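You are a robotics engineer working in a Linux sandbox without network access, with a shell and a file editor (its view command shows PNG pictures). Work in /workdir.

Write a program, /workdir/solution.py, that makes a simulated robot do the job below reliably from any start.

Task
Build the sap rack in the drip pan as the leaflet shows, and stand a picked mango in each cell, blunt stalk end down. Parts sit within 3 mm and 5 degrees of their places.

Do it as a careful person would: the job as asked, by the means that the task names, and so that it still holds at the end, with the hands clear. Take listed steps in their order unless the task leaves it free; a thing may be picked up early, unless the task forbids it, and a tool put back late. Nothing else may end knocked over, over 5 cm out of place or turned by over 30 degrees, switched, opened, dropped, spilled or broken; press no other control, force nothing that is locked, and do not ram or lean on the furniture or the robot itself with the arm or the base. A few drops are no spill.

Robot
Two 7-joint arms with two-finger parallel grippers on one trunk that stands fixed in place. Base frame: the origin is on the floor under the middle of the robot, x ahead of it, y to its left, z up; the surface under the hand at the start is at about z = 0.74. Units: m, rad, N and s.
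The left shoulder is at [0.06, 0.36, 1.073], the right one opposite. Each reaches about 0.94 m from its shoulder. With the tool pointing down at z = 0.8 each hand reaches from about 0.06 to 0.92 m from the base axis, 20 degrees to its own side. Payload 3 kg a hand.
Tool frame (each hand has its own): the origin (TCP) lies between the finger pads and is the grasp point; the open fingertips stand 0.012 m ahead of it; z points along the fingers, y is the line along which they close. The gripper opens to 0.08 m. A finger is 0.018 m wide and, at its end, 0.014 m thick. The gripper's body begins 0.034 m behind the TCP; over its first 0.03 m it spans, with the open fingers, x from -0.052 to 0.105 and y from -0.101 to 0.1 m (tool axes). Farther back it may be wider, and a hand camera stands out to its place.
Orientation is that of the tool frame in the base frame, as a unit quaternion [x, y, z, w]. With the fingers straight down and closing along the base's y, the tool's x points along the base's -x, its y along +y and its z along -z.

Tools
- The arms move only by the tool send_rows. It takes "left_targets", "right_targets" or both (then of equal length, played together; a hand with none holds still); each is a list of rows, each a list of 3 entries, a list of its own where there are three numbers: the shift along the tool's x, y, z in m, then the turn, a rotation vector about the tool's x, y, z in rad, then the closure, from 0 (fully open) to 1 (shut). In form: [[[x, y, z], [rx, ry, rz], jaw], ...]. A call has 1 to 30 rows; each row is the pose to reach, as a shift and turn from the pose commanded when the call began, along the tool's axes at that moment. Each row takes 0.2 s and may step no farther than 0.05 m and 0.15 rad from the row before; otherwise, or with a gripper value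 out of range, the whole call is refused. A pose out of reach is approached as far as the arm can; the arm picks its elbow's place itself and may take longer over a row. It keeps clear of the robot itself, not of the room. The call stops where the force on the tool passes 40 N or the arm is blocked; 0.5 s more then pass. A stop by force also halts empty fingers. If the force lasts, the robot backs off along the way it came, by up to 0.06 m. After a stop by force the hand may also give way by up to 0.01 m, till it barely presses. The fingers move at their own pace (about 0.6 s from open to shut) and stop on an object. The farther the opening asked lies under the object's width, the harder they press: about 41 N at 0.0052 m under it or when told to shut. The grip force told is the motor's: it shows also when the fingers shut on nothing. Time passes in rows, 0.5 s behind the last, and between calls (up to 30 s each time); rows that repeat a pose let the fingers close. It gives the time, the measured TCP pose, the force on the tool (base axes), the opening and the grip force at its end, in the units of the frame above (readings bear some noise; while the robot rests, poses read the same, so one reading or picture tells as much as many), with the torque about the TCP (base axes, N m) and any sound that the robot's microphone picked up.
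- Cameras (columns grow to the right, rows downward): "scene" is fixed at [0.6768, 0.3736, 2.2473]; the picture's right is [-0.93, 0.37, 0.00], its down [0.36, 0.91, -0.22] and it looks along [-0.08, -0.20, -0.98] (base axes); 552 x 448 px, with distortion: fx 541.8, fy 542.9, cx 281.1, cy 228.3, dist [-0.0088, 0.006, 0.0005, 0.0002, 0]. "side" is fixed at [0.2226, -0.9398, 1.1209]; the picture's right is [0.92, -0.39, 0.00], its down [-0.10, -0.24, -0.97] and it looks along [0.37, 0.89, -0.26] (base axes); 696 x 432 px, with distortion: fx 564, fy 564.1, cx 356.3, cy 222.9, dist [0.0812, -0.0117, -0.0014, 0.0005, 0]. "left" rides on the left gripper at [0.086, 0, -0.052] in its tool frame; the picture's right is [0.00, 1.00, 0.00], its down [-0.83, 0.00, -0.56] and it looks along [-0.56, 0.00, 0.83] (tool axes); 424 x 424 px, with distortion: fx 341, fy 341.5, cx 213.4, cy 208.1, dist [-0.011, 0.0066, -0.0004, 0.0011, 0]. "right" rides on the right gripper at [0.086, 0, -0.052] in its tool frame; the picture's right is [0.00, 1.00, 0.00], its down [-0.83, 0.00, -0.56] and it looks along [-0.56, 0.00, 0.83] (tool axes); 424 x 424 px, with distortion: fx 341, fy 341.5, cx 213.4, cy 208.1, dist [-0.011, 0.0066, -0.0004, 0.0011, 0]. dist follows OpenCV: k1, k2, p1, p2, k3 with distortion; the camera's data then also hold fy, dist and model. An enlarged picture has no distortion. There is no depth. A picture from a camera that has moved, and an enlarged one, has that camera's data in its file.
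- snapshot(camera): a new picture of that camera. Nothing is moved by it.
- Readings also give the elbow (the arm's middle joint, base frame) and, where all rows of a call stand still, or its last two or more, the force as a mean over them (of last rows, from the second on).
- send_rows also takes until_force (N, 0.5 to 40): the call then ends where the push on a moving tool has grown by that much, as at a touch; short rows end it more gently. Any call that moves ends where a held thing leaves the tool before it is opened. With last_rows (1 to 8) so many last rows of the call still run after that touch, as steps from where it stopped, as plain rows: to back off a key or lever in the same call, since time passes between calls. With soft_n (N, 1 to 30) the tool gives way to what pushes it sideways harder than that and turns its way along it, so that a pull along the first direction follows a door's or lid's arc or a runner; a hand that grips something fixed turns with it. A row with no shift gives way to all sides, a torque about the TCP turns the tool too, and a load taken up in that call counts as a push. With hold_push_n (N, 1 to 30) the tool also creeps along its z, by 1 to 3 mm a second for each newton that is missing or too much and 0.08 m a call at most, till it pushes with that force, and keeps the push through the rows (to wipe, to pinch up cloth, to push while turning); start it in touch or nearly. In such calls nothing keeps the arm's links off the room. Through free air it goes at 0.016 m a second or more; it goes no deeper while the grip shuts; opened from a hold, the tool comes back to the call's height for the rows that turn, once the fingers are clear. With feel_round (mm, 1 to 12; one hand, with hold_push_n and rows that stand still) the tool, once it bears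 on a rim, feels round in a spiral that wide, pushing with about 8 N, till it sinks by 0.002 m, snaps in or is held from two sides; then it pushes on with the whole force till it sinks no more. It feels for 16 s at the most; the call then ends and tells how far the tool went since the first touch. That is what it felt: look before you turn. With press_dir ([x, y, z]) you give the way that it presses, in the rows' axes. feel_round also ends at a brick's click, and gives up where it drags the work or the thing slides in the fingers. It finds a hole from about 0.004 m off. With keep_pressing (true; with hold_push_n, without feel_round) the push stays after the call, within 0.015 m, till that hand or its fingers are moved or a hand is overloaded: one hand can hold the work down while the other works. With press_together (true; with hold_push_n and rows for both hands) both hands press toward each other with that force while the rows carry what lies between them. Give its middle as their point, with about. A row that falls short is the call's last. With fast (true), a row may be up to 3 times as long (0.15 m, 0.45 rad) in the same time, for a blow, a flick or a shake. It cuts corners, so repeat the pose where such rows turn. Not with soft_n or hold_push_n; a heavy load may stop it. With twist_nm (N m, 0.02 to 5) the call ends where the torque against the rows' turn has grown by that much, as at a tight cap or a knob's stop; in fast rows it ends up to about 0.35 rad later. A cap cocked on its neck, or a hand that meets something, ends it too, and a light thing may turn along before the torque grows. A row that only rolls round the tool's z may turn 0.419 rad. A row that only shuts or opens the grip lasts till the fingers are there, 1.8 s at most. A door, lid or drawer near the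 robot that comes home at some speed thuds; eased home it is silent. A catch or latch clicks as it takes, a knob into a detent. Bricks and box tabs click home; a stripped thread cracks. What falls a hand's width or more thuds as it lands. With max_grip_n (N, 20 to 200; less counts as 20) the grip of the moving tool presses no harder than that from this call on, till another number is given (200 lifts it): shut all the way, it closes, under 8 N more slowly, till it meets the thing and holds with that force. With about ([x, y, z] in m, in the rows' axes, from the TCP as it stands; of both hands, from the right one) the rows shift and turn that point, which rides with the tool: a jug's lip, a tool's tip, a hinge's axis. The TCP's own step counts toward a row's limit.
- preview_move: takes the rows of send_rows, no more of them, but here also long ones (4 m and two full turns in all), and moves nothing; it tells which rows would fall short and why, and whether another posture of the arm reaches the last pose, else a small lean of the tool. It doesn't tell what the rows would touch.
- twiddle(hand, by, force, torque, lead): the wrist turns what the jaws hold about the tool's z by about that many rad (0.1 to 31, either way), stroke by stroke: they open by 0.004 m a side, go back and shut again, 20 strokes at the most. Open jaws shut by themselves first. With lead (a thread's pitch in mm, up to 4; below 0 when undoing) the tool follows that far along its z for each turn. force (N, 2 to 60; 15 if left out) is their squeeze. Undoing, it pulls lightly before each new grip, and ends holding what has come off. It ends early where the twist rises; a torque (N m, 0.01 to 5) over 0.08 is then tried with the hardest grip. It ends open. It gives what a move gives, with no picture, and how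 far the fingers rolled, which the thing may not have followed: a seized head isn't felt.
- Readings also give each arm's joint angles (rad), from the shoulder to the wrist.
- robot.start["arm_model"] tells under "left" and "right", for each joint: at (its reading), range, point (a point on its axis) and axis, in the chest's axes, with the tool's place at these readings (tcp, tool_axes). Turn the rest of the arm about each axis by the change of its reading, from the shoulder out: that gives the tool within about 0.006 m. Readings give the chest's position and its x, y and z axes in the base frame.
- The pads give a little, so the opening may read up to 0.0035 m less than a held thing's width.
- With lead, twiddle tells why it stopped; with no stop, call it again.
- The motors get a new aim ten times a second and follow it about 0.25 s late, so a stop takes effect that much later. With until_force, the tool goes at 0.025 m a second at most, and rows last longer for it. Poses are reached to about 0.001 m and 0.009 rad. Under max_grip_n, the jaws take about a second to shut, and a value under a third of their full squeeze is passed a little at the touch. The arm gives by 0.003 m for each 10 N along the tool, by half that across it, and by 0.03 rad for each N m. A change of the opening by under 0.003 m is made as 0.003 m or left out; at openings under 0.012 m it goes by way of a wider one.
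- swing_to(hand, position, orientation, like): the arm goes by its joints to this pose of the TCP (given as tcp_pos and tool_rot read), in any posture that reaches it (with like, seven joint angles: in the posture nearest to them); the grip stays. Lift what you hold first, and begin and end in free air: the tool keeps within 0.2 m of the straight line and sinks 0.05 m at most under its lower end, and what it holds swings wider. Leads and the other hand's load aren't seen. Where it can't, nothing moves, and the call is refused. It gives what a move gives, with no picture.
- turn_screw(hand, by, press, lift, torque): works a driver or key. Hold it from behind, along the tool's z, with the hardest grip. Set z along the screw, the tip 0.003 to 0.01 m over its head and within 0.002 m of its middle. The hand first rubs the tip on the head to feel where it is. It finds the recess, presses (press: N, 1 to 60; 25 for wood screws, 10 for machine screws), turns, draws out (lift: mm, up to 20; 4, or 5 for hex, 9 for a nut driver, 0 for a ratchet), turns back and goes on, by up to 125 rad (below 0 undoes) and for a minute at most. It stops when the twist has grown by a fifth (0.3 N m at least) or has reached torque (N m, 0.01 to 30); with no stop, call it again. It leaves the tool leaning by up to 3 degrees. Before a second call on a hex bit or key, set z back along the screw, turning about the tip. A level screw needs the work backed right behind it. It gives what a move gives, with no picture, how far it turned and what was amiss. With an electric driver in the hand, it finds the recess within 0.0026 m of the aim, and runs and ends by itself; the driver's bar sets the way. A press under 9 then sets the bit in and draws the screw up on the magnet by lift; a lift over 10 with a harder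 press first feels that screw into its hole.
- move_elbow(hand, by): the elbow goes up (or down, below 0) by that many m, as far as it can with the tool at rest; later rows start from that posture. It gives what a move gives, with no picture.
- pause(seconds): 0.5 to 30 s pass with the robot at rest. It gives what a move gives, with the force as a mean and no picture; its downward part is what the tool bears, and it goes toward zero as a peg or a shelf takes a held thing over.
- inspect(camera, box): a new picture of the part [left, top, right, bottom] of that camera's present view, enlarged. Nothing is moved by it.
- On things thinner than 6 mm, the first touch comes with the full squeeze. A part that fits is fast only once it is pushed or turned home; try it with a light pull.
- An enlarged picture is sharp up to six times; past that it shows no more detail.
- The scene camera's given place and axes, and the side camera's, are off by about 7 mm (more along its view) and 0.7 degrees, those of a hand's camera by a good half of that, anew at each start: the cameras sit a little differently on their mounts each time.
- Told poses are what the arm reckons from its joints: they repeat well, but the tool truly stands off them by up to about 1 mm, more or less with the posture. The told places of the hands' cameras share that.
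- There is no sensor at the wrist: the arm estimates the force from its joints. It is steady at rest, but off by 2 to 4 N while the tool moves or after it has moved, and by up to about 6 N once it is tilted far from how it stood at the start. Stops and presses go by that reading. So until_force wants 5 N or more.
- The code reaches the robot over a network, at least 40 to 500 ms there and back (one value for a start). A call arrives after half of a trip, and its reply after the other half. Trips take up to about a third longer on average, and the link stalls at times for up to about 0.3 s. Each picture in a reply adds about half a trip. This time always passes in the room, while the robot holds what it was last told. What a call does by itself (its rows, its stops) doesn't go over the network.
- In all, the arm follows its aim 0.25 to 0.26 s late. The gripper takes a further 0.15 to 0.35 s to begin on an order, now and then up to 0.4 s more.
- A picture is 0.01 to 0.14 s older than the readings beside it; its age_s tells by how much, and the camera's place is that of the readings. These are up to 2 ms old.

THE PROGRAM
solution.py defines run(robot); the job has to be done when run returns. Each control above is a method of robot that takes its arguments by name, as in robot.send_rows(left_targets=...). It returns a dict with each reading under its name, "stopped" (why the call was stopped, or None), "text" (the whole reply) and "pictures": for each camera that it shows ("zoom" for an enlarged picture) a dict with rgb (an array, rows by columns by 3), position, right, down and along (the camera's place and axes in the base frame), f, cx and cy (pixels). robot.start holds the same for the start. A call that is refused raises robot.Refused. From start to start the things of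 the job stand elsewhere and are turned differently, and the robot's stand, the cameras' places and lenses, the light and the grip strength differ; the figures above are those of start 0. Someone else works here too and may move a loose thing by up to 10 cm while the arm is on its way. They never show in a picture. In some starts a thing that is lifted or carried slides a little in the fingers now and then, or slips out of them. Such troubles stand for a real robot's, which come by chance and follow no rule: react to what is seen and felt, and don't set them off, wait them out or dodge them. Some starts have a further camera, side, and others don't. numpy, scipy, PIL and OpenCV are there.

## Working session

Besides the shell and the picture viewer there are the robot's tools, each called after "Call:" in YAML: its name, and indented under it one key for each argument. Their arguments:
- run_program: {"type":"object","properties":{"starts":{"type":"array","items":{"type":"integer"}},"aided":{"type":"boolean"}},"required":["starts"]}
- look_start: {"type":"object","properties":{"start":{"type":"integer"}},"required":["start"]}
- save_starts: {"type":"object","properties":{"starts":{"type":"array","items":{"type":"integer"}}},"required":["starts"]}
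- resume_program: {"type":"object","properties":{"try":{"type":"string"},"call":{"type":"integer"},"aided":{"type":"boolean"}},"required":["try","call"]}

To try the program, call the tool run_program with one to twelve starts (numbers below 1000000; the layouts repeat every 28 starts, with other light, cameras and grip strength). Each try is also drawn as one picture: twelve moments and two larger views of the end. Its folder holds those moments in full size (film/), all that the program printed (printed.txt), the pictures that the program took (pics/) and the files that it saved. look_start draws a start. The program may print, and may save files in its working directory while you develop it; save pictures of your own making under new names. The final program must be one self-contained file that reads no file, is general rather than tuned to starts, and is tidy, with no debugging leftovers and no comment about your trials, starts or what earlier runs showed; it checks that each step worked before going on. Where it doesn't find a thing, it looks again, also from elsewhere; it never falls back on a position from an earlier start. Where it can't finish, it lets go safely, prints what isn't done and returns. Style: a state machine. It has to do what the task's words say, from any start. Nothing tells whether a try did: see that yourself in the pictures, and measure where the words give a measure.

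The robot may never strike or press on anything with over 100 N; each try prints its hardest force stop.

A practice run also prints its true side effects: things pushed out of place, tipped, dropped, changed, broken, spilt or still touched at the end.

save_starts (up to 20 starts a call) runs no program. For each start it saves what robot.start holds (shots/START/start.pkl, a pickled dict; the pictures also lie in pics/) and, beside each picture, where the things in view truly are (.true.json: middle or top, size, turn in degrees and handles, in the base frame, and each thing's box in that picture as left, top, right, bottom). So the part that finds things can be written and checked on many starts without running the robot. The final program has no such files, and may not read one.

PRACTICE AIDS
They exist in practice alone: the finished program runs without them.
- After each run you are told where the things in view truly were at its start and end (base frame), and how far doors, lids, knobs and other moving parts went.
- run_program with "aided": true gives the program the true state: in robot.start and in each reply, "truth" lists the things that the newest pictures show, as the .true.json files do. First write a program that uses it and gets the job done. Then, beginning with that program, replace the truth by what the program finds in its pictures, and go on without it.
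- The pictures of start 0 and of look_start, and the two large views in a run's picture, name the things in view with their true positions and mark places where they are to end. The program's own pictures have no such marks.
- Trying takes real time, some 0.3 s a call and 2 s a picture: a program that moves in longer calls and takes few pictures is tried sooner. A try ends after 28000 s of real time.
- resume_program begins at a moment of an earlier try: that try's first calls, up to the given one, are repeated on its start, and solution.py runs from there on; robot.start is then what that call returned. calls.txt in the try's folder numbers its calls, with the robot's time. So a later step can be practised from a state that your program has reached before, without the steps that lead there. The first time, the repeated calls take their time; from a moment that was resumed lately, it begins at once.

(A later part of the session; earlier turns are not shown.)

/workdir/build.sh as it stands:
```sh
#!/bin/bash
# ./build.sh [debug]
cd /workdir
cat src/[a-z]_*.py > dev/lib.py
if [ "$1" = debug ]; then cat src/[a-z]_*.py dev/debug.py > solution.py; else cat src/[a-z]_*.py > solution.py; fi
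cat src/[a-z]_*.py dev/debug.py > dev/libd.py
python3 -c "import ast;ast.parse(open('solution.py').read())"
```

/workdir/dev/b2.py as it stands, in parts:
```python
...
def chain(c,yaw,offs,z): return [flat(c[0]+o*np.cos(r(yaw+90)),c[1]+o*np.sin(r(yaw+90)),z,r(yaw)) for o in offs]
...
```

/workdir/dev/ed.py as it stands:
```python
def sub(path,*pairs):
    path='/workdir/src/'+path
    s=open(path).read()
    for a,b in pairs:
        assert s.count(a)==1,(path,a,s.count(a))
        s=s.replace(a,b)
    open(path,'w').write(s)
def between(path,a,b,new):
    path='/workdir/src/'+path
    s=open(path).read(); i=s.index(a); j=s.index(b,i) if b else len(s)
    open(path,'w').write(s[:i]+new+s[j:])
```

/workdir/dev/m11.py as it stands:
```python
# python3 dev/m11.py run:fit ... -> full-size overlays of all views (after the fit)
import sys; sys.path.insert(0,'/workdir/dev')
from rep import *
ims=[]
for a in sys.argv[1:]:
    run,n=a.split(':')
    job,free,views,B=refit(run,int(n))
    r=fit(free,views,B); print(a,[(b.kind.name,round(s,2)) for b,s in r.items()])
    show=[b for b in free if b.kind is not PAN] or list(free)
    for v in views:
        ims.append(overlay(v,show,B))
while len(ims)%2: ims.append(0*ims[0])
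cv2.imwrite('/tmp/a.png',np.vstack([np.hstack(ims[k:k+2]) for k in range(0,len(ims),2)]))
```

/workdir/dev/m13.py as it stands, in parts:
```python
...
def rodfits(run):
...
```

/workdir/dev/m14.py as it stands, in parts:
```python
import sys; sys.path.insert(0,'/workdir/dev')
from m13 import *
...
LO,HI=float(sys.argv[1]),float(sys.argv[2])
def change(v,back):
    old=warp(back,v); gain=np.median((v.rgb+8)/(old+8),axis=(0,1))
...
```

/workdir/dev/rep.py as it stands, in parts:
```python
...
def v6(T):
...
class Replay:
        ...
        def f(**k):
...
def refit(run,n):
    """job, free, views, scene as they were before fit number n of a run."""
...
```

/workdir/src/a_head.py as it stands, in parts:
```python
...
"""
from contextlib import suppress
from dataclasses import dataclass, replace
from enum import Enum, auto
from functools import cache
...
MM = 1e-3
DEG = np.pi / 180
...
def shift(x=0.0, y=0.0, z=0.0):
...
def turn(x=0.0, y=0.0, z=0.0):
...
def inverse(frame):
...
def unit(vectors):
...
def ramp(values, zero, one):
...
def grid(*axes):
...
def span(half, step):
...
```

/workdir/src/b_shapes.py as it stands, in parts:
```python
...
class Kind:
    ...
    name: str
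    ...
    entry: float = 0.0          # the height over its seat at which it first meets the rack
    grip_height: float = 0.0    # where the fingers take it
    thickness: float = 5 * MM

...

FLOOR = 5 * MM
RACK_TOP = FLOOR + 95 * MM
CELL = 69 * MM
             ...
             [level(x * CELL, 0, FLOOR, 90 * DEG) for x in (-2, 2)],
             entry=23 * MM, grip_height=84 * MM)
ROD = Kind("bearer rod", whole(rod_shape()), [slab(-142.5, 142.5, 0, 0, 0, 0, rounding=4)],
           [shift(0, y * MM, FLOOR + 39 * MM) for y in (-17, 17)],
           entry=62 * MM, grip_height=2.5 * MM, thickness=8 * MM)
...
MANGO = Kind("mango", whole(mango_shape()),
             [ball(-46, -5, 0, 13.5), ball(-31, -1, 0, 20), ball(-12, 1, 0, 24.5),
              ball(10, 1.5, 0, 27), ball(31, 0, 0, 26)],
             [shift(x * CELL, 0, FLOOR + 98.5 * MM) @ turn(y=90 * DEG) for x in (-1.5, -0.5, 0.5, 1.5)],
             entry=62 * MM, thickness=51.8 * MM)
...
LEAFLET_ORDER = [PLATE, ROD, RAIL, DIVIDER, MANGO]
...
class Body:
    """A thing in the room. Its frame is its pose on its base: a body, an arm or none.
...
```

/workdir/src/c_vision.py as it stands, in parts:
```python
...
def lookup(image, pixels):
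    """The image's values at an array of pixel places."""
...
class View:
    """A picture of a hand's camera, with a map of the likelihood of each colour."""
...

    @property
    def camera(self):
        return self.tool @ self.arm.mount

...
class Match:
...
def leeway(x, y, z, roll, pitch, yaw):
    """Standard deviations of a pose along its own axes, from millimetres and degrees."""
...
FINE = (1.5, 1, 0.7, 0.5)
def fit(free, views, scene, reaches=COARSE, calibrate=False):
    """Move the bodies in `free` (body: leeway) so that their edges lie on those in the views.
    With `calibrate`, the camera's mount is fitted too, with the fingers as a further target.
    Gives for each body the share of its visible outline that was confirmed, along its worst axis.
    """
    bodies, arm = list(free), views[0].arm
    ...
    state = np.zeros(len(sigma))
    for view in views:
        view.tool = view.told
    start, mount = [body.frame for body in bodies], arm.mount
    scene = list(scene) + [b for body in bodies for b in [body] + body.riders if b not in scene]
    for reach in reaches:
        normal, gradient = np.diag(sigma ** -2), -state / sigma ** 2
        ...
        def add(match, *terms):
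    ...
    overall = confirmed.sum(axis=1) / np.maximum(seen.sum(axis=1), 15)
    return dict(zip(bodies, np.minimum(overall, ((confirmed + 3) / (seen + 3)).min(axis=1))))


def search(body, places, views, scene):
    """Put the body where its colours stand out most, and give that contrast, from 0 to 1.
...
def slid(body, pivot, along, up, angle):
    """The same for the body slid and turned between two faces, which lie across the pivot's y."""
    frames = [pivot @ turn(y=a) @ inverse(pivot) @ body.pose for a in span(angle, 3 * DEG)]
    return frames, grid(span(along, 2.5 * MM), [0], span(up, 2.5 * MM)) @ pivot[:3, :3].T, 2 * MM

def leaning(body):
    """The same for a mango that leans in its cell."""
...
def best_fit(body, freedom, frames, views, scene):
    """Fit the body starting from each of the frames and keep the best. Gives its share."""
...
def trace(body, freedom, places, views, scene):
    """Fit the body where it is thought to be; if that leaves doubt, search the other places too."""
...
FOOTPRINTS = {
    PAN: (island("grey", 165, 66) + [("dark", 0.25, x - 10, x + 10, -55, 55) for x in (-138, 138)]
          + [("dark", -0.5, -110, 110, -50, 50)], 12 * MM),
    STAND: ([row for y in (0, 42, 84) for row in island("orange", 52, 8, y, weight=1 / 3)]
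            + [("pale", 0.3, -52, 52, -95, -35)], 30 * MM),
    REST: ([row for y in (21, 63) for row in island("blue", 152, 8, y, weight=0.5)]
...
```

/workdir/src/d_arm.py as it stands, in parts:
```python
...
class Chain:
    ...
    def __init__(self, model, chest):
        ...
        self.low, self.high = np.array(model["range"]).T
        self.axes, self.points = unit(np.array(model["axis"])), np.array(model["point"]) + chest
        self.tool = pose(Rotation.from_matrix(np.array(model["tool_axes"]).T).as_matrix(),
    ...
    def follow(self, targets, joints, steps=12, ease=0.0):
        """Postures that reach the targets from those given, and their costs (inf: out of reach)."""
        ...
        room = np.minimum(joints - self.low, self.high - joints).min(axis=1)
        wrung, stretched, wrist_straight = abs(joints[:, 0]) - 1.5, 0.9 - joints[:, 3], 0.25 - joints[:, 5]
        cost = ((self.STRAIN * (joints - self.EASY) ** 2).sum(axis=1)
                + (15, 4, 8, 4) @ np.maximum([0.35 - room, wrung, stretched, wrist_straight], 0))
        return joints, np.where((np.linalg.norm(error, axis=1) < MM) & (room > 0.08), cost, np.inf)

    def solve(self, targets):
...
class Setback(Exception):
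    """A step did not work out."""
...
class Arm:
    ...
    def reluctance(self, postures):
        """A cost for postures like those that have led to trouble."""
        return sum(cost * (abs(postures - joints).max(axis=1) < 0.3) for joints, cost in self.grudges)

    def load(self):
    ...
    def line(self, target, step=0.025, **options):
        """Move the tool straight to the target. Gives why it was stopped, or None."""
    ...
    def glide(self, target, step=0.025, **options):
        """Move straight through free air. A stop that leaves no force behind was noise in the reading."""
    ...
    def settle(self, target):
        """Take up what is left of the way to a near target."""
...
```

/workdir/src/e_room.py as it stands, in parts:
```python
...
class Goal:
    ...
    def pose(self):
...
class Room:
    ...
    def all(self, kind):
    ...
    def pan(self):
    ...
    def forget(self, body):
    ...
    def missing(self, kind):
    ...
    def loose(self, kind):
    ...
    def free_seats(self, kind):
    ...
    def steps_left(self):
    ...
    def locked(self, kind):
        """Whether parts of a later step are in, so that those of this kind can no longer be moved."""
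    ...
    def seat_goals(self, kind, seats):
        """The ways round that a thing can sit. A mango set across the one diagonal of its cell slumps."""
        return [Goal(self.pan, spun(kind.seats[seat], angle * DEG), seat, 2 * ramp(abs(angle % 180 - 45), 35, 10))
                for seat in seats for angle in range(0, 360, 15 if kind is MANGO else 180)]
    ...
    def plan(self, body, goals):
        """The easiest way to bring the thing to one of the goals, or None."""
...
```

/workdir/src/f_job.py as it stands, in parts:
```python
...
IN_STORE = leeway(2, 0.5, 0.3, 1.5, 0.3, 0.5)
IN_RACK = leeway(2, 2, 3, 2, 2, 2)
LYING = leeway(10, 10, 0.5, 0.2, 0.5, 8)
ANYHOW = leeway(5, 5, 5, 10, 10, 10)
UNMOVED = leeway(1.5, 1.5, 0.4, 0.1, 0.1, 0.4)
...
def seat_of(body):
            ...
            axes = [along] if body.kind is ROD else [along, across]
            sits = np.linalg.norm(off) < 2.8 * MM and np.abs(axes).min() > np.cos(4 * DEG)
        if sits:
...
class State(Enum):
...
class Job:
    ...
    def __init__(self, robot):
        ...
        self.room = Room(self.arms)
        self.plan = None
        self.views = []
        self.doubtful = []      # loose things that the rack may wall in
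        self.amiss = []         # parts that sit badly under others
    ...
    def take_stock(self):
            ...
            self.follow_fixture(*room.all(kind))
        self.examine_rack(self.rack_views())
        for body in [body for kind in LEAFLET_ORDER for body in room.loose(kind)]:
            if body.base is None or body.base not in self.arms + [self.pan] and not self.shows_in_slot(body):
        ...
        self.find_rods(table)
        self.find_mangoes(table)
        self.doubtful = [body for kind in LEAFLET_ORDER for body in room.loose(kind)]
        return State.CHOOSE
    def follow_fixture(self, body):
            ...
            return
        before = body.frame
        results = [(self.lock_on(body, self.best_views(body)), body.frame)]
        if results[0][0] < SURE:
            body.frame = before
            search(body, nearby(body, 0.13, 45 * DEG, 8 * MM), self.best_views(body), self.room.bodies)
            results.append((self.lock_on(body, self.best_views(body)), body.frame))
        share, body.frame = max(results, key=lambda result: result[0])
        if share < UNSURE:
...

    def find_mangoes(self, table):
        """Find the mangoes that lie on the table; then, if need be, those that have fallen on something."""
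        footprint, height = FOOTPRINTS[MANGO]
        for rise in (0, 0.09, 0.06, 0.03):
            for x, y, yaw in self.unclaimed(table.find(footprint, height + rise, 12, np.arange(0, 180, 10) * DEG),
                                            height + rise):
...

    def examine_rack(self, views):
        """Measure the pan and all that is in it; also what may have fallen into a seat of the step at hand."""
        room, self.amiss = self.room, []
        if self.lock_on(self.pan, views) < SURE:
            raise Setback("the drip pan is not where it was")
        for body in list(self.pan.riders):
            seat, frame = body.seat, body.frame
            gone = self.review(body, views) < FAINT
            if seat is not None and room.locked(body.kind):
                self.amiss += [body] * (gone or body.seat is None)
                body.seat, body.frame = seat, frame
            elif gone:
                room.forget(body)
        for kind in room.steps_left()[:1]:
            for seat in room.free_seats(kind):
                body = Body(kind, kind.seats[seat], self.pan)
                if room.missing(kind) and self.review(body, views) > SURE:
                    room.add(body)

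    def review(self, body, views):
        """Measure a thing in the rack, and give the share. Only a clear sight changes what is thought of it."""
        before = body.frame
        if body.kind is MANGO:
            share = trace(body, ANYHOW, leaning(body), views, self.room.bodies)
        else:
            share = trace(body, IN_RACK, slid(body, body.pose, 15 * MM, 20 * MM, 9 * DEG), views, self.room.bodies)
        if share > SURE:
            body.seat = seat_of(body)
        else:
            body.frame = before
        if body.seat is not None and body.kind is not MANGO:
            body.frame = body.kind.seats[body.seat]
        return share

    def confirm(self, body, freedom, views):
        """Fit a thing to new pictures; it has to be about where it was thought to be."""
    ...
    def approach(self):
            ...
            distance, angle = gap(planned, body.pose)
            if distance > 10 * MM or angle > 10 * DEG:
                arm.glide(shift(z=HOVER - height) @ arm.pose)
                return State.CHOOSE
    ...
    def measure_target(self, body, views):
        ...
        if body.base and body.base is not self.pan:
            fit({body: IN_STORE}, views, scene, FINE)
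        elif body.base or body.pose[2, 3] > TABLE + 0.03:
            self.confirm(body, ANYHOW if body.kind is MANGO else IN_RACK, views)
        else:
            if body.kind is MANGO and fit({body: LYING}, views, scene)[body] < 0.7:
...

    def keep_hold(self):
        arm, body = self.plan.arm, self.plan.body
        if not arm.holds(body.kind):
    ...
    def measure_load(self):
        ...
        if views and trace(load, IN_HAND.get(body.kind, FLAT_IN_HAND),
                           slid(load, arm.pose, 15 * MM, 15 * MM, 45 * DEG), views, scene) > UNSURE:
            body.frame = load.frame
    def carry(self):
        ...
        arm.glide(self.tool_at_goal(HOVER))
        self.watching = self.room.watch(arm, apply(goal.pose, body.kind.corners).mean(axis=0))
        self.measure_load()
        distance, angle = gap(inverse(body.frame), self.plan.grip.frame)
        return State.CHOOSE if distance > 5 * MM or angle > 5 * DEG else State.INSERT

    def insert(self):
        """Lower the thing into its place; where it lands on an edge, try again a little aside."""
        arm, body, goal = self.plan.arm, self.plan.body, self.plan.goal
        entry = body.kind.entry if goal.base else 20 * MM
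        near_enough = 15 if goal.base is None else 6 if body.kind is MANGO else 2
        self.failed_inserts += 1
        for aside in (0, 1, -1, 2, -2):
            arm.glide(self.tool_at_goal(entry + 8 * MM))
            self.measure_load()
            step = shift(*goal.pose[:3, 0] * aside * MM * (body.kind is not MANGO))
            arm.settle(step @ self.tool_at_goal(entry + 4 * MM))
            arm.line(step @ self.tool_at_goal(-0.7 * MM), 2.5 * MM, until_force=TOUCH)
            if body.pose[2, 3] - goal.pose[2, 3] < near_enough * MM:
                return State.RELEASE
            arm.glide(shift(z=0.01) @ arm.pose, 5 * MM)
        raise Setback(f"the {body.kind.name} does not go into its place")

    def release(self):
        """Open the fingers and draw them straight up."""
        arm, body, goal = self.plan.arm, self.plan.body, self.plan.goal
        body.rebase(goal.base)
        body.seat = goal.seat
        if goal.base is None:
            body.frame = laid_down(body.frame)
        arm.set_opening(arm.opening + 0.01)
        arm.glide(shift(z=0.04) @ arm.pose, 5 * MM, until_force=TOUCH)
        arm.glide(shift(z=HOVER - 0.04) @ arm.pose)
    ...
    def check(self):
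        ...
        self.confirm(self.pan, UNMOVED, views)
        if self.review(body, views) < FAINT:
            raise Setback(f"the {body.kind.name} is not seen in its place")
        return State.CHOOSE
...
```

```bash
cd /workdir; for s in 2 10 11 13 16; do echo "# $s"; awk '/== inspect/{f=1} f' runs/026_start$s/debug.txt | grep -E "SEAT|fit" | awk '/fit/{sh=sh" "$(NF>0?0:0)} {print}' | sed -E 's/moved.*//; s/^\[[0-9]+\] //; s/fit[0-9]+ //; s/share //' | tr '\n' ';' | cut -c1-1100; echo; done; grep -h SEAT runs/026_start*/debug.txt | grep -v -E "rod|mango" | python3 -c "
import sys,re,numpy as np,collections
d=collections.defaultdict(list)
for l in sys.stdin:
    m=re.search(r'SEAT (\w+ \w+) \w+ \[(.*?)\] \[(.*?)\]',l); d[m[1]].append([float(x) for x in (m[2]+' '+m[3]).split()])
for k,v in d.items(): print(k,len(v),np.abs(v).max(0),np.std(v,0).round(2))
"
```

```text
# 2
drip pan 0.67 ;drip pan 0.16 ;drip pan 0.11 ;end plate 0.59 ;end plate 0.59 ;end plate 0.59 ;SEAT end plate 1 [ 0.44 -0.31 -1.18] [0.28 0.2 ];end plate 0.82 ;SEAT end plate 0 [-0.91  0.32 -1.14] [0.12 0.32];bearer rod 0.07 ;bearer rod 0.07 ;bearer rod 0.09 ;

# 10
drip pan 0.61 ;drip pan 0.21 ;drip pan 0.17 ;end plate 0.78 ;SEAT end plate 0 [-0.41  0.19 -0.19] [0.17 0.31];end plate 0.68 ;end plate 0.68 ;end plate 0.68 ;SEAT end plate 1 [ 0.2  -0.05 -0.61] [0.05 0.23];bearer rod 0.05 ;bearer rod 0.07 ;bearer rod 0.30 ;bearer rod 0.03 ;bearer rod 0.03 ;bearer rod 0.25 ;side rail 0.61 ;side rail 0.61 ;side rail 0.61 ;SEAT side rail 0 [-0.09 -0.33 -0.32] [0.06 0.28];side rail 0.67 ;side rail 0.67 ;side rail 0.67 ;SEAT side rail 1 [-0.26  0.16 -0.29] [0.05 0.13];cell divider 0.76 ;SEAT cell divider 2 [-0.67 -0.09 -0.33] [0.25 1.77];cell divider 0.90 ;SEAT cell divider 0 [-0.36 -0.07 -0.03] [0.1 0.7];cell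 divider 0.73 ;cell divider 0.74 ;cell divider 0.75 ;SEAT cell divider 1 [-0.02 -0.01  0.15] [0.19 0.53];mango 0.77 ;SEAT mango 3 [-3.87  2.01 -5.63] [ 5.13 89.45];mango 0.62 ;mango 0.63 ;mango 0.63 ;SEAT mango 2 [ 7.61 -7.75 -4.38] [15.86 64.37];mango 0.74 ;mango 0.77 ;mango 0.73 ;SEAT mango 1 [ 6.77 -8.07 -4.59] [13.9  66.18];mango 0.89 ;SEAT mango 0 [ 2.1  -3.18 -1.78] [ 7.87 19.3 ];

# 11
drip pan 0.64 ;drip pan 0.19 ;drip pan 0.16 ;end plate 0.86 ;SEAT end plate 0 [-1.19  0.32 -1.17] [0.06 0.27];end plate 0.65 ;end plate 0.65 ;end plate 0.66 ;SEAT end plate 1 [ 0.73  0.37 -1.08] [0.28 0.36];bearer rod 0.04 ;bearer rod 0.04 ;bearer rod 0.31 ;bearer rod 0.08 ;bearer rod 0.08 ;bearer rod 0.11 ;

# 13
drip pan 0.58 ;drip pan 0.16 ;drip pan 0.18 ;end plate 0.81 ;SEAT end plate 0 [-0.32  0.   -0.11] [0.17 0.64];end plate 0.63 ;end plate 0.62 ;end plate 0.63 ;SEAT end plate 1 [ 0.34  0.05 -0.56] [0.17 0.18];bearer rod 0.05 ;bearer rod 0.05 ;bearer rod 0.21 ;bearer rod 0.08 ;bearer rod 0.08 ;bearer rod 0.42 ;side rail 0.56 ;side rail 0.56 ;side rail 0.56 ;SEAT side rail 0 [-0.16 -0.2  -0.74] [0.05 1.48];side rail 0.45 ;side rail 0.45 ;side rail 0.45 ;cell divider 0.77 ;SEAT cell divider 0 [-0.37  0.24  0.25] [0.34 0.67];cell divider 0.68 ;cell divider 0.67 ;cell divider 0.65 ;SEAT cell divider 1 [-0.07  0.52  0.88] [0.76 0.65];cell divider 0.87 ;SEAT cell divider 2 [ 0.05  0.23 -0.  ] [0.41 1.9 ];mango 0.60 ;mango 0.63 ;mango 0.63 ;SEAT mango 3 [ 4.27  0.37 -6.26] [ 7.87 83.21];mango 0.63 ;mango 0.64 ;mango 0.60 ;SEAT mango 2 [ 9.24 -8.16 -5.58] [16.58 55.4 ];mango 0.56 ;mango 0.56 ;mango 0.56 ;SEAT mango 1 [ 7.67 -7.75 -4.48] [15.11 60.23];mango 0.67 ;mango 0.62 ;mango 0.67 ;SEAT mango 0 [ 4.97 -6.35 -4.36] [15.3  41.74];

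# 16

end plate 67 [1.23 0.98 1.58 0.56 0.9 ] [0.49 0.28 0.6  0.14 0.23]
side rail 47 [0.56 0.55 1.1  0.23 1.48] [0.22 0.21 0.27 0.05 0.26]
cell divider 69 [1.09 1.1  1.31 0.76 3.28] [0.35 0.29 0.38 0.16 1.05]
```

```bash
cd /workdir; cp -r src /tmp/src_026; cd dev; python3 - <<'EOF'
from ed import *
sub('a_head.py',('from contextlib import suppress\n','from contextlib import suppress\nfrom copy import copy\n'))
sub('b_shapes.py',
('''    grip_height: float = 0.0    # where the fingers take it
''','''    way_in: list = ()           # the poses, from its seat, by which it gets there, if not straight down
    grip_height: float = 0.0    # where the fingers take it
'''),
('''FLOOR = 5 * MM
''','''def tipped(aside, height, angle):
    """An end plate on one corner. Its groove leaves it hardly any play, so that corner feels for the end first."""
    return shift((52 + aside) * MM, 0, height * MM) @ turn(y=angle * DEG) @ shift(-52 * MM)


FLOOR = 5 * MM
'''),
('''             entry=23 * MM, grip_height=84 * MM)''','''             entry=23 * MM, grip_height=84 * MM,
             way_in=[tipped(-2.5, 26, 4), tipped(-2.5, 12.5, 4), tipped(1.2, 12.5, 4), tipped(1.2, 12.5, 0)])'''))
sub('c_vision.py',
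('''    @property
    def camera(self):
''','''    def changes(self, earlier):
        """This view with only what has come since an earlier one from the same place, taken for steel."""
        pixels = np.indices(self.rgb.shape[1::-1]).T
        before = lookup(earlier.rgb, (pixels - self.centre) / self.focal * earlier.focal + earlier.centre)
        before *= np.median((self.rgb + 8) / (before + 8), axis=(0, 1))
        change = np.linalg.norm(self.rgb - before, axis=2)
        view, noise = copy(self), 2 * np.median(change)
        view.rgb, view.maps = 0 * self.rgb, dict(steel=ramp(change - noise, 2, 26).astype(np.float32))
        return view

    @property
    def camera(self):
'''),
('''    Gives for each body the share of its visible outline that was confirmed, along its worst axis.
''','''    Gives for each body the share of its visible outline that was confirmed, along its worst free axis.
'''),
('''    return dict(zip(bodies, np.minimum(overall, ((confirmed + 3) / (seen + 3)).min(axis=1))))
''','''    by_axis = np.where(sigma.reshape(-1, 6)[:len(bodies), :3] >= MM, (confirmed + 5) / (seen + 5), 1)
    return dict(zip(bodies, np.minimum(overall, by_axis.min(axis=1))))
'''))
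sub('d_arm.py',
('''        self.axes, self.points = unit(''','''        self.low[3] = 0.55      # at a straighter elbow the arm has no reach to spare
        self.axes, self.points = unit('''),
('''        wrung, stretched, wrist_straight = abs(joints[:, 0]) - 1.5, 0.9 - joints[:, 3], 0.25 - joints[:, 5]
''','''        wrung, wrist_straight = abs(joints[:, 0]) - 1.5, 0.25 - joints[:, 5]
'''),
('''                + (15, 4, 8, 4) @ np.maximum([0.35 - room, wrung, stretched, wrist_straight], 0))
        return joints, np.where((np.linalg.norm(error, axis=1) < MM) & (room > 0.08), cost, np.inf)
''','''                + (15, 4, 4) @ np.maximum([0.35 - room, wrung, wrist_straight], 0))
        return joints, np.where((np.linalg.norm(error, axis=1) < MM) & (room > 0.15), cost, np.inf)
'''),
('''        """A cost for postures like those that have led to trouble."""
        return sum(cost * (abs(postures - joints).max(axis=1) < 0.3) for joints, cost in self.grudges)
''','''        """A cost for postures like those that have led to trouble; half of it if only the wrist differs."""
        return sum(cost / 2 * (abs(postures - joints)[:, :count].max(axis=1) < 0.3)
                   for joints, cost in self.grudges for count in (4, 7))

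    def reaches(self, tool):
        return np.isfinite(self.chain.follow(tool[None], self.joints[None])[1][0])
'''))
sub('e_room.py',('abs(angle % 180 - 45)','abs(angle % 180 - 135)'))
sub('f_job.py',
('''IN_RACK = leeway(2, 2, 3, 2, 2, 2)
''','''IN_RACK = leeway(2, 2, 3, 2, 2, 2)
IN_SLOTS = leeway(0.01, 0.3, 3, 0.01, 2, 0.1)
'''),
('''            sits = np.linalg.norm(off) < 2.8 * MM and np.abs(axes).min() > np.cos(4 * DEG)''',
 '''            sits = np.linalg.norm(off) < 3 * MM and np.abs(axes).min() > np.cos(4.5 * DEG)'''),
('''        self.plan = None
        self.views = []
''','''        self.plan = self.backdrop = None
        self.views = []
'''),
('''        self.examine_rack(self.rack_views())
        for body in [body for kind in LEAFLET_ORDER for body in room.loose(kind)]:''',
'''        rack_views = self.rack_views()
        self.examine_rack(rack_views)
        for body in [body for kind in LEAFLET_ORDER for body in room.loose(kind)]:'''),
('''        self.find_mangoes(table)
''','''        self.find_mangoes(table, (0,))
        self.find_in_rack(rack_views)
        self.find_mangoes(table, (0.09, 0.06, 0.03))
'''),
('''    def find_mangoes(self, table):
        """Find the mangoes that lie on the table; then, if need be, those that have fallen on something."""
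        footprint, height = FOOTPRINTS[MANGO]
        for rise in (0, 0.09, 0.06, 0.03):
''','''    def find_in_rack(self, views):
        """Find what has fallen into a seat of the step at hand."""
        room = self.room
        for kind in room.steps_left()[:1]:
            for seat in room.free_seats(kind):
                body = Body(kind, kind.seats[seat], self.pan)
                if kind is MANGO and room.missing(kind):
                    best_fit(body, ANYHOW, [goal.frame for goal in room.seat_goals(kind, [seat])[::2]],
                             views, room.bodies)
                if room.missing(kind) and self.review(body, views) > SURE:
                    room.add(body)

    def find_mangoes(self, table, rises):
        """Find the mangoes that lie on the table or, having fallen on something, so far above it."""
        footprint, height = FOOTPRINTS[MANGO]
        for rise in rises:
'''),
('''        before = body.frame
        if fit({body: freedom}, views, self.room.bodies)[body] < (UNSURE + SURE) / 2:
            body.frame = before
            raise Setback(f"the {body.kind.name} is not where it was")
''','''        before = body.frame
        if fit({body: freedom}, views, self.room.bodies)[body] < (UNSURE + SURE) / 2:
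            body.frame = before
            raise Setback(f"the {body.kind.name} is not where it was")
        for view in views:
            view.told = view.tool
'''),
('''            if distance > 10 * MM or angle > 10 * DEG:
''','''            if distance > 10 * MM or angle > 10 * DEG or not arm.reaches(body.pose @ grip.frame):
'''),
('''            fit({body: IN_STORE}, views, scene, FINE)
        elif body.base or''','''            fit({body: IN_STORE}, views, scene, FINE)
        elif body.base and body.kind is ROD:
            return      # from above, it shows no more than the slots tell
        elif body.base or'''),
('''        for view in views:
            view.told = view.tool
        if body.kind is ROD:        # its own hand's camera sees neither of its ends
            views = views[1:]
''','''        views = self.telling(views)
'''),
('''    def keep_hold(self):
''','''    def telling(self, views):
        """A rod mirrors what is round it: its outline shows only in how it changes the watcher's picture."""
        if self.plan.body.kind is not ROD:
            return views
        return [view.changes(self.backdrop) for view in views if view.arm is not self.plan.arm]

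    def keep_hold(self):
'''),
('''slid(load, arm.pose, 15 * MM, 15 * MM, 45 * DEG)''','''slid(load, arm.pose, 20 * MM, 15 * MM, 45 * DEG)'''),
('''mean(axis=0))
        self.measure_load()
''','''mean(axis=0))
        if body.kind is ROD:
            self.backdrop = self.look_at_load()[-1]
            return State.INSERT
        self.measure_load()
'''),
('''        body.seat = goal.seat
        if goal.base is None:
''','''        body.seat = goal.seat
        if goal.base and body.kind is not MANGO:
            body.frame = goal.frame
        if goal.base is None:
'''),
('''        if self.review(body, views) < FAINT:
            raise Setback(f"the {body.kind.name} is not seen in its place")''','''        views = self.telling(views)
        if views and self.review(body, views) < UNSURE:
            body.seat = None
            raise Setback(f"the {body.kind.name} is not seen in its place")'''),
)
between('f_job.py','    def examine_rack(self','    def confirm(','''    def examine_rack(self, views):
        """Measure the pan and what is in it, but for the rods that were seen to go in: they hardly show."""
        room, self.amiss = self.room, []
        if self.lock_on(self.pan, views) < SURE:
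            raise Setback("the drip pan is not where it was")
        for body in [body for body in self.pan.riders if body.kind is not ROD or body.seat is None]:
            seat, frame = body.seat, body.frame
            gone = self.review(body, views) < (UNSURE if seat is None else FAINT)
            if seat is not None and room.locked(body.kind):
                if gone or body.seat is None:
                    self.amiss.append(body)
                body.seat, body.frame = seat, frame
            elif gone:
                room.forget(body)

    def review(self, body, views):
        """Measure a thing in the rack, and give the share. Only a clear sight changes what is thought of it."""
        before = body.frame
        if body.kind is MANGO:
            freedom, places = ANYHOW, leaning(body)
        elif body.kind is ROD:
            freedom, places = IN_SLOTS, slid(body, body.pose, 0, 35 * MM, 13 * DEG)
        else:
            freedom, places = IN_RACK, slid(body, body.pose, 15 * MM, 20 * MM, 9 * DEG)
        share = trace(body, freedom, places, views, self.room.bodies)
        if share > SURE:
            body.seat = seat_of(body)
        else:
            body.frame = before
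        if body.seat is not None and body.kind is not MANGO:
            body.frame = body.kind.seats[body.seat]
        return share

''')
between('f_job.py','    def insert(self','    def release(','''    def insert(self):
        """Lower the thing into its place; where it lands on an edge, try again a little aside."""
        arm, body, goal = self.plan.arm, self.plan.body, self.plan.goal
        entry = body.kind.entry if goal.base else 20 * MM
        self.failed_inserts += 1
        for aside in (0, 1, -1, 2, -2):
            arm.glide(self.tool_at_goal(entry + 8 * MM))
            self.measure_load()
            place = goal.pose @ shift(aside * MM * (body.kind is not MANGO))
            arm.settle(shift(z=entry + 4 * MM) @ place @ inverse(body.frame))
            way = [place @ step for step in body.kind.way_in if goal.base is self.pan]
            if all(map(self.lower, way + [shift(z=-0.7 * MM) @ place])):
                return State.RELEASE
            arm.glide(shift(z=0.01) @ arm.pose, 5 * MM)
        raise Setback(f"the {body.kind.name} does not go into its place")

    def lower(self, place):
        """Lead the load to this pose till it meets something. Gives whether it got down far enough."""
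        arm, body = self.plan.arm, self.plan.body
        arm.line(place @ inverse(body.frame), 2.5 * MM, until_force=TOUCH)
        short = 16 if self.plan.goal.base is None else 7 if body.kind is MANGO else 2.7
        return body.pose[2, 3] - place[2, 3] < short * MM

''')
sub('c_vision.py',('''span(angle, 3 * DEG)]
    return frames, grid(span(along''','''span(angle, step)]
    return frames, grid(span(along'''),('''which lie across the pivot's y."""
''','''which lie across the pivot's y."""
    step = min(3 * DEG, 4 * MM / np.linalg.norm(body.kind.corners, axis=1).max())
'''))
EOF
cd ..; ./build.sh debug; cat > dev/m15.py <<'EOF'
# seated rod by silhouette: right and wrong hypotheses
import sys; sys.path.insert(0,'/workdir/dev')
from m13 import *
for run in sys.argv[1:]:
    N=rodfits(run); out=[]
    for k in [k for k in range(len(N)) if N[k][0]=='check'][:int(5)]:
        c=max(j for j in range(k) if N[j][0]=='carry')
        back=refit(run,N[c][1])[2][-1]
        job,free,views,B=refit(run,N[k][1]); (b,fr),=free.items()
        job.room.bodies=B; seat=min(ROD.seats,key=lambda f:abs(f[1,3]-b.frame[1,3]))
        job.confirm(job.pan,UNMOVED,views)
        w=[views[-1].changes(back)]; o=[]
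        for start in (np.eye(4),shift(z=-5.5*MM)@turn(y=2.2*DEG),shift(z=20*MM)@turn(y=-8*DEG)):
            b.frame=seat@start; s=trace(b,IN_SLOTS,slid(b,b.pose,0,35*MM,13*DEG),w,B); e=v6(inverse(seat)@b.frame); o.append(f'{e[2]:.1f},{e[4]:.1f}:{s:.2f}')
        out.append(' '.join(o))
    print(run[4:],' | '.join(out))
EOF
time python3 dev/m15.py 026_start{2,6,8,10,11,13,16}; sed -i 's/^def change(v,back):/def change(v,back):\n    return v.changes(back)/' dev/m14.py;  python3 dev/m14.py 10 40 026_start{2,6,8,10,11,13,16} 024_start{9,12,15,17,18,19}
```

```text
start2 0.9,-0.3:0.69 1.1,-0.2:0.70 0.9,-0.2:0.73 | 0.6,0.3:0.72 0.3,0.4:0.71 0.8,0.1:0.79
start6 -1.6,0.2:0.78 -1.8,0.2:0.75 -1.7,0.1:0.75 | 0.3,-0.1:0.72 0.3,-0.0:0.73 0.2,-0.1:0.76 | -1.7,0.4:0.69 -1.7,0.5:0.67 -1.8,0.4:0.69 | -15.0,-5.9:0.70 -15.3,-5.7:0.68 -15.4,-6.4:0.60 | -2.6,0.4:0.70 -2.7,0.4:0.67 -2.8,0.4:0.74
start8 0.2,-0.1:0.87 0.2,-0.1:0.90 0.2,-0.2:0.90 | 0.3,-0.1:0.92 0.3,-0.1:0.92 0.3,-0.1:0.93 | 0.8,-0.2:0.89 0.9,-0.3:0.91 0.8,-0.2:0.95 | 0.3,-0.0:0.88 0.2,0.0:0.92 0.3,-0.0:0.88 | 0.3,-0.1:0.89 0.3,-0.0:0.91 0.3,-0.1:0.92
start10 -0.0,-0.5:0.71 1.0,-0.9:0.61 -0.0,-0.4:0.68 | -0.3,-0.3:0.63 -0.3,-0.3:0.64 -0.1,-0.4:0.66
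start11 0.8,-0.2:0.81 0.7,-0.1:0.80 0.8,-0.2:0.79 | 2.5,-0.2:0.66 2.5,-0.4:0.67 2.6,-0.3:0.66
start13 -0.2,0.5:0.62 -0.5,0.5:0.60 0.6,-0.1:0.51 | 0.9,-0.2:0.75 1.1,-0.1:0.81 1.0,-0.2:0.76
start16 1.0,-0.2:0.84 1.1,-0.3:0.79 0.9,-0.3:0.91 | -0.0,-0.1:0.85 -0.0,-0.0:0.83 0.1,0.0:0.90
start2 0.55 [0.7 0.8 0.1] 6,0,0:0.87 6,1,0:0.87 6,1,0:0.85 6,1,0:0.87
start2 0.59 [ 1.6  0.1 -0.2] 4,0,0:0.91 4,0,0:0.91 4,0,0:0.89 4,0,-0:0.91
start6 0.88 [ 2.6 -1.1  0.4] 0,-0,0:0.87 0,-0,-0:0.87 0,-0,0:0.86 0,-0,-0:0.87
start6 0.74 [ 0.2 -1.7  0.9] 0,-0,0:0.89 0,-1,0:0.89 0,-1,0:0.89 0,-1,0:0.89
start8 0.83 [ 0.2 -1.  -0.1] -0,-0,0:0.80 0,-0,0:0.75 -0,-1,0:0.74 -0,-0,0:0.81
start8 0.78 [-2.5 -0.8 -1. ] -0,-0,-0:0.77 -0,0,-0:0.79 -0,-0,-0:0.77 -0,-0,0:0.77
start10 0.94 [0.4 0.  0.1] 0,-0,0:0.94 0,0,0:0.94 0,0,0:0.94 0,0,0:0.94
start10 0.92 [ 1.5  0.7 -0.1] 0,0,0:0.94 0,0,0:0.93 0,0,0:0.93 0,0,0:0.93
start11 0.82 [-0.5 -0.5  0.6] -0,0,0:0.83 -0,0,0:0.85 -0,0,0:0.84 0,-0,0:0.81
start11 0.78 [-0.2 -0.1 -0.1] -0,-0,-0:0.77 -0,0,0:0.79 0,0,0:0.78 -0,-0,0:0.79
start13 0.81 [1.5 0.9 0.4] 0,0,0:0.84 0,0,0:0.83 0,0,0:0.84 0,0,0:0.83
start13 0.88 [1.3 0.2 0.2] 0,0,0:0.90 0,0,0:0.91 0,0,0:0.92 0,0,0:0.89
start16 0.71 [-0.1 -0.2  0.4] 0,-0,0:0.66 0,-0,0:0.66 0,-0,-0:0.66 -0,-0,0:0.70
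start16 0.80 [ 1.3 -1.   0.2] 0,-0,-0:0.83 0,-0,-0:0.83 0,-0,-0:0.83 0,-0,-0:0.80
start9 0.91 [ 2.   0.9 -0.1] 0,0,0:0.92 0,0,0:0.92 0,0,0:0.91 0,0,0:0.92
start9 0.82 [ 0.6  0.4 -0.2] 0,1,0:0.71 0,1,-0:0.73 0,1,-0:0.73 0,-0,0:0.84
start12 0.85 [-1.2 -0.4 -0. ] -0,0,0:0.83 -0,-0,-0:0.84 0,0,0:0.86 -0,-0,-0:0.83
start12 0.82 [-0.6  0.1 -0.3] 0,-0,-0:0.81 -0,0,0:0.87 -0,0,0:0.83 -0,0,0:0.84
start15 0.82 [-2.9 -1.5  0.7] -1,-1,0:0.82 -1,-0,0:0.87 -1,-1,0:0.85 -0,-1,0:0.84
start15 0.85 [-0.6 -1.9  0.4] -0,-1,0:0.77 -0,-1,0:0.81 -0,-0,0:0.84 -0,-0,0:0.85
start17 0.77 [ 1.3 -0.1 -0. ] 0,1,0:0.82 0,0,0:0.82 -0,0,0:0.85 0,0,0:0.78
start17 0.29 [0.1 1.  1.1] 5,2,2:0.57 -12,3,2:0.74 -11,3,2:0.81 -12,3,2:0.75
start18 0.78 [0.2 0.2 0.3] 0,-0,0:0.80 0,0,0:0.78 0,0,0:0.78 0,0,0:0.77
start18 0.73 [-0.2  0.2 -0.2] 0,0,0:0.76 -0,0,-0:0.75 0,0,-0:0.76 0,0,-0:0.77
start19 0.83 [ 0.9 -0.6 -0. ] 0,-0,-0:0.81 0,-0,0:0.83 0,0,0:0.84 0,-0,0:0.84
start19 0.78 [ 1.5 -1.1  0. ] -0,0,0:0.81 0,0,0:0.79 0,-0,-0:0.77 0,-0,0:0.73
0.8846153846153846
real	0m16.589s
user	0m16.008s
sys	0m0.624s
```

```bash
cd /workdir/dev; python3 - <<'EOF'
from ed import *
between('f_job.py',"        else:\n            axes = [along]","        if sits:",'''        elif body.kind is ROD:
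            sits = np.linalg.norm(off) < 4.5 * MM and abs(along) > np.cos(1.4 * DEG)
        else:
            sits = np.linalg.norm(off) < 3 * MM and min(abs(along), abs(across)) > np.cos(4.5 * DEG)
''')
EOF
cd ..; ./build.sh debug
(time python3 dev/feas.py 0 1 2 3 4 5 6 7 8 9 > /tmp/f1.txt) 2>&1 | grep real & python3 dev/feas.py 10 11 12 13 14 15 16 17 18 19 > /tmp/f2.txt; wait; cat /tmp/f1.txt /tmp/f2.txt | cut -c1-250
```

```text
real	5m51.455s
0 33s manNr:1 pla0r:0 pla1r:0 rod0l:0 rod1l:1 rai0l:0 rai1l:0 div0r:1 div1l:1 div2l:1 man3r:3 man2r:4 man1l:2 man0r:3
1 22s pla0r:0 pla1r:0 divNr:2 rod1l:0 rod0l:1 rai0l:0 rai1l:1 div0r:0 div1r:0 div2r:0 man0r:4 man1r:6 man2r:5 man3r:3
2 49s manNl:1 pla0r:0 pla1r:0 rod0l:0 rod1l:1 rai0l:0 rai1l:0 div0r:0 div1l:0 div2l:0 man0r:4 man1l:2 man2l:3 man3r:7
3 42s pla0r:5 pla1r:7 rod0l:1 rod1l:1 rai0l:0 rai1l:0 div0l:1 div1l:1 div2r:1 man3l:2 man2r:3 man1l:2 man0r:2
4 44s pla0r:1 pla1r:2 rod0l:2 rod1l:2 rai0l:0 rai1l:0 div0r:0 div1r:0 div2r:1 man3r:3 man2r:2 man1r:3 man0r:2
5 32s pla0l:0 pla1r:0 rod0l:1 rod1l:1 rai0l:0 rai1l:0 div0l:0 div1l:0 div2l:1 man3r:4 man2r:5 man1r:7 man0l:5
6 29s manNl:11 pla0r:0 pla1r:0 rod0l:0 rod1l:1 rai0l:0 rai1l:1 div0r:0 div1r:0 div2r:0 man3r:4 man2l:2 man1r:5 man0r:5
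7 32s pla0r:0 pla1r:2 rod0l:2 rod1l:2 rai0l:0 rai1l:0 div2r:0 div0r:1 div1r:0 man3r:2 man2r:6 man1r:6 man0l:2
8 35s manNl:5 pla0l:2 pla1r:0 rod0l:0 rod1l:1 rai0l:0 rai1l:0 div2r:1 div0l:1 div1r:1 man0r:4 man1l:4 man2r:4 man3r:2
9 32s pla1r:1 pla0r:0 rod0l:0 rod1l:1 rai0l:0 rai1l:3 div0r:0 div1r:0 div2r:1 man3l:2 man2r:3 man1r:3 man0r:2
10 25s pla0r:0 pla1r:0 rod0l:0 rod1l:1 rai0l:0 rai1l:0 div0r:0 div1r:0 div2r:0 man0l:6 man1r:4 man2r:3 man3r:3
11 34s pla0r:0 pla1r:2 rod0l:0 rod1l:1 rai0l:0 rai1l:0 div0l:0 div1r:0 div2r:1 man3r:4 man2r:4 man1l:2 man0r:4
12 22s pla0r:1 pla1r:0 rod0l:0 rod1l:1 rai0l:0 rai1l:0 div0r:1 div1r:0 div2r:0 man0l:3 man1r:4 man2r:4 man3r:3
13 38s manNl:3 pla0r:1 pla1l:2 rod0l:0 rod1l:1 rai0l:0 rai1l:0 div0l:1 div1l:1 div2l:1 man3r:3 man2r:3 man1l:3 man0r:4
14 34s pla0r:0 pla1r:0 rod0l:1 rod1l:2 rai0l:1 rai1l:0 div0r:0 div1r:0 div2r:0 man3r:2 man2r:6 man1l:3 man0l:2
15 29s manNl:3 pla0r:0 pla1r:0 rod0l:0 rod1l:1 rai0l:0 rai1l:1 div0r:0 div1r:0 div2r:0 man3l:3 man2r:4 man1r:6 man0r:6
16 29s pla0r:0 pla1r:0 rod0l:1 rod1l:0 rai0l:0 rai1l:0 div0r:0 div1r:0 div2r:0 man0l:2 man1r:4 man2r:3 man3r:4
17 33s pla0l:0 pla1r:0 rod0l:0 rod1l:1 rai0l:0 rai1l:0 div0l:0 div1l:3 div2r:0 man3l:3 man2r:5 man1r:6 man0l:2
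18 50s pla0r:1 pla1r:1 rod0l:1 rod1l:0 rai0l:0 rai1l:0 div2r:0 div0r:0 div1r:1 manNl:3 man0l:2 man1r:3 man2l:4 man3r:2
19 26s manNl:1 pla0r:3 pla1r:0 rod0l:0 rod1l:1 rai0l:0 rai1l:0 div0r:2 div1r:0 div2r:0 man0l:3 man1r:3 man2r:4 man3r:4
```

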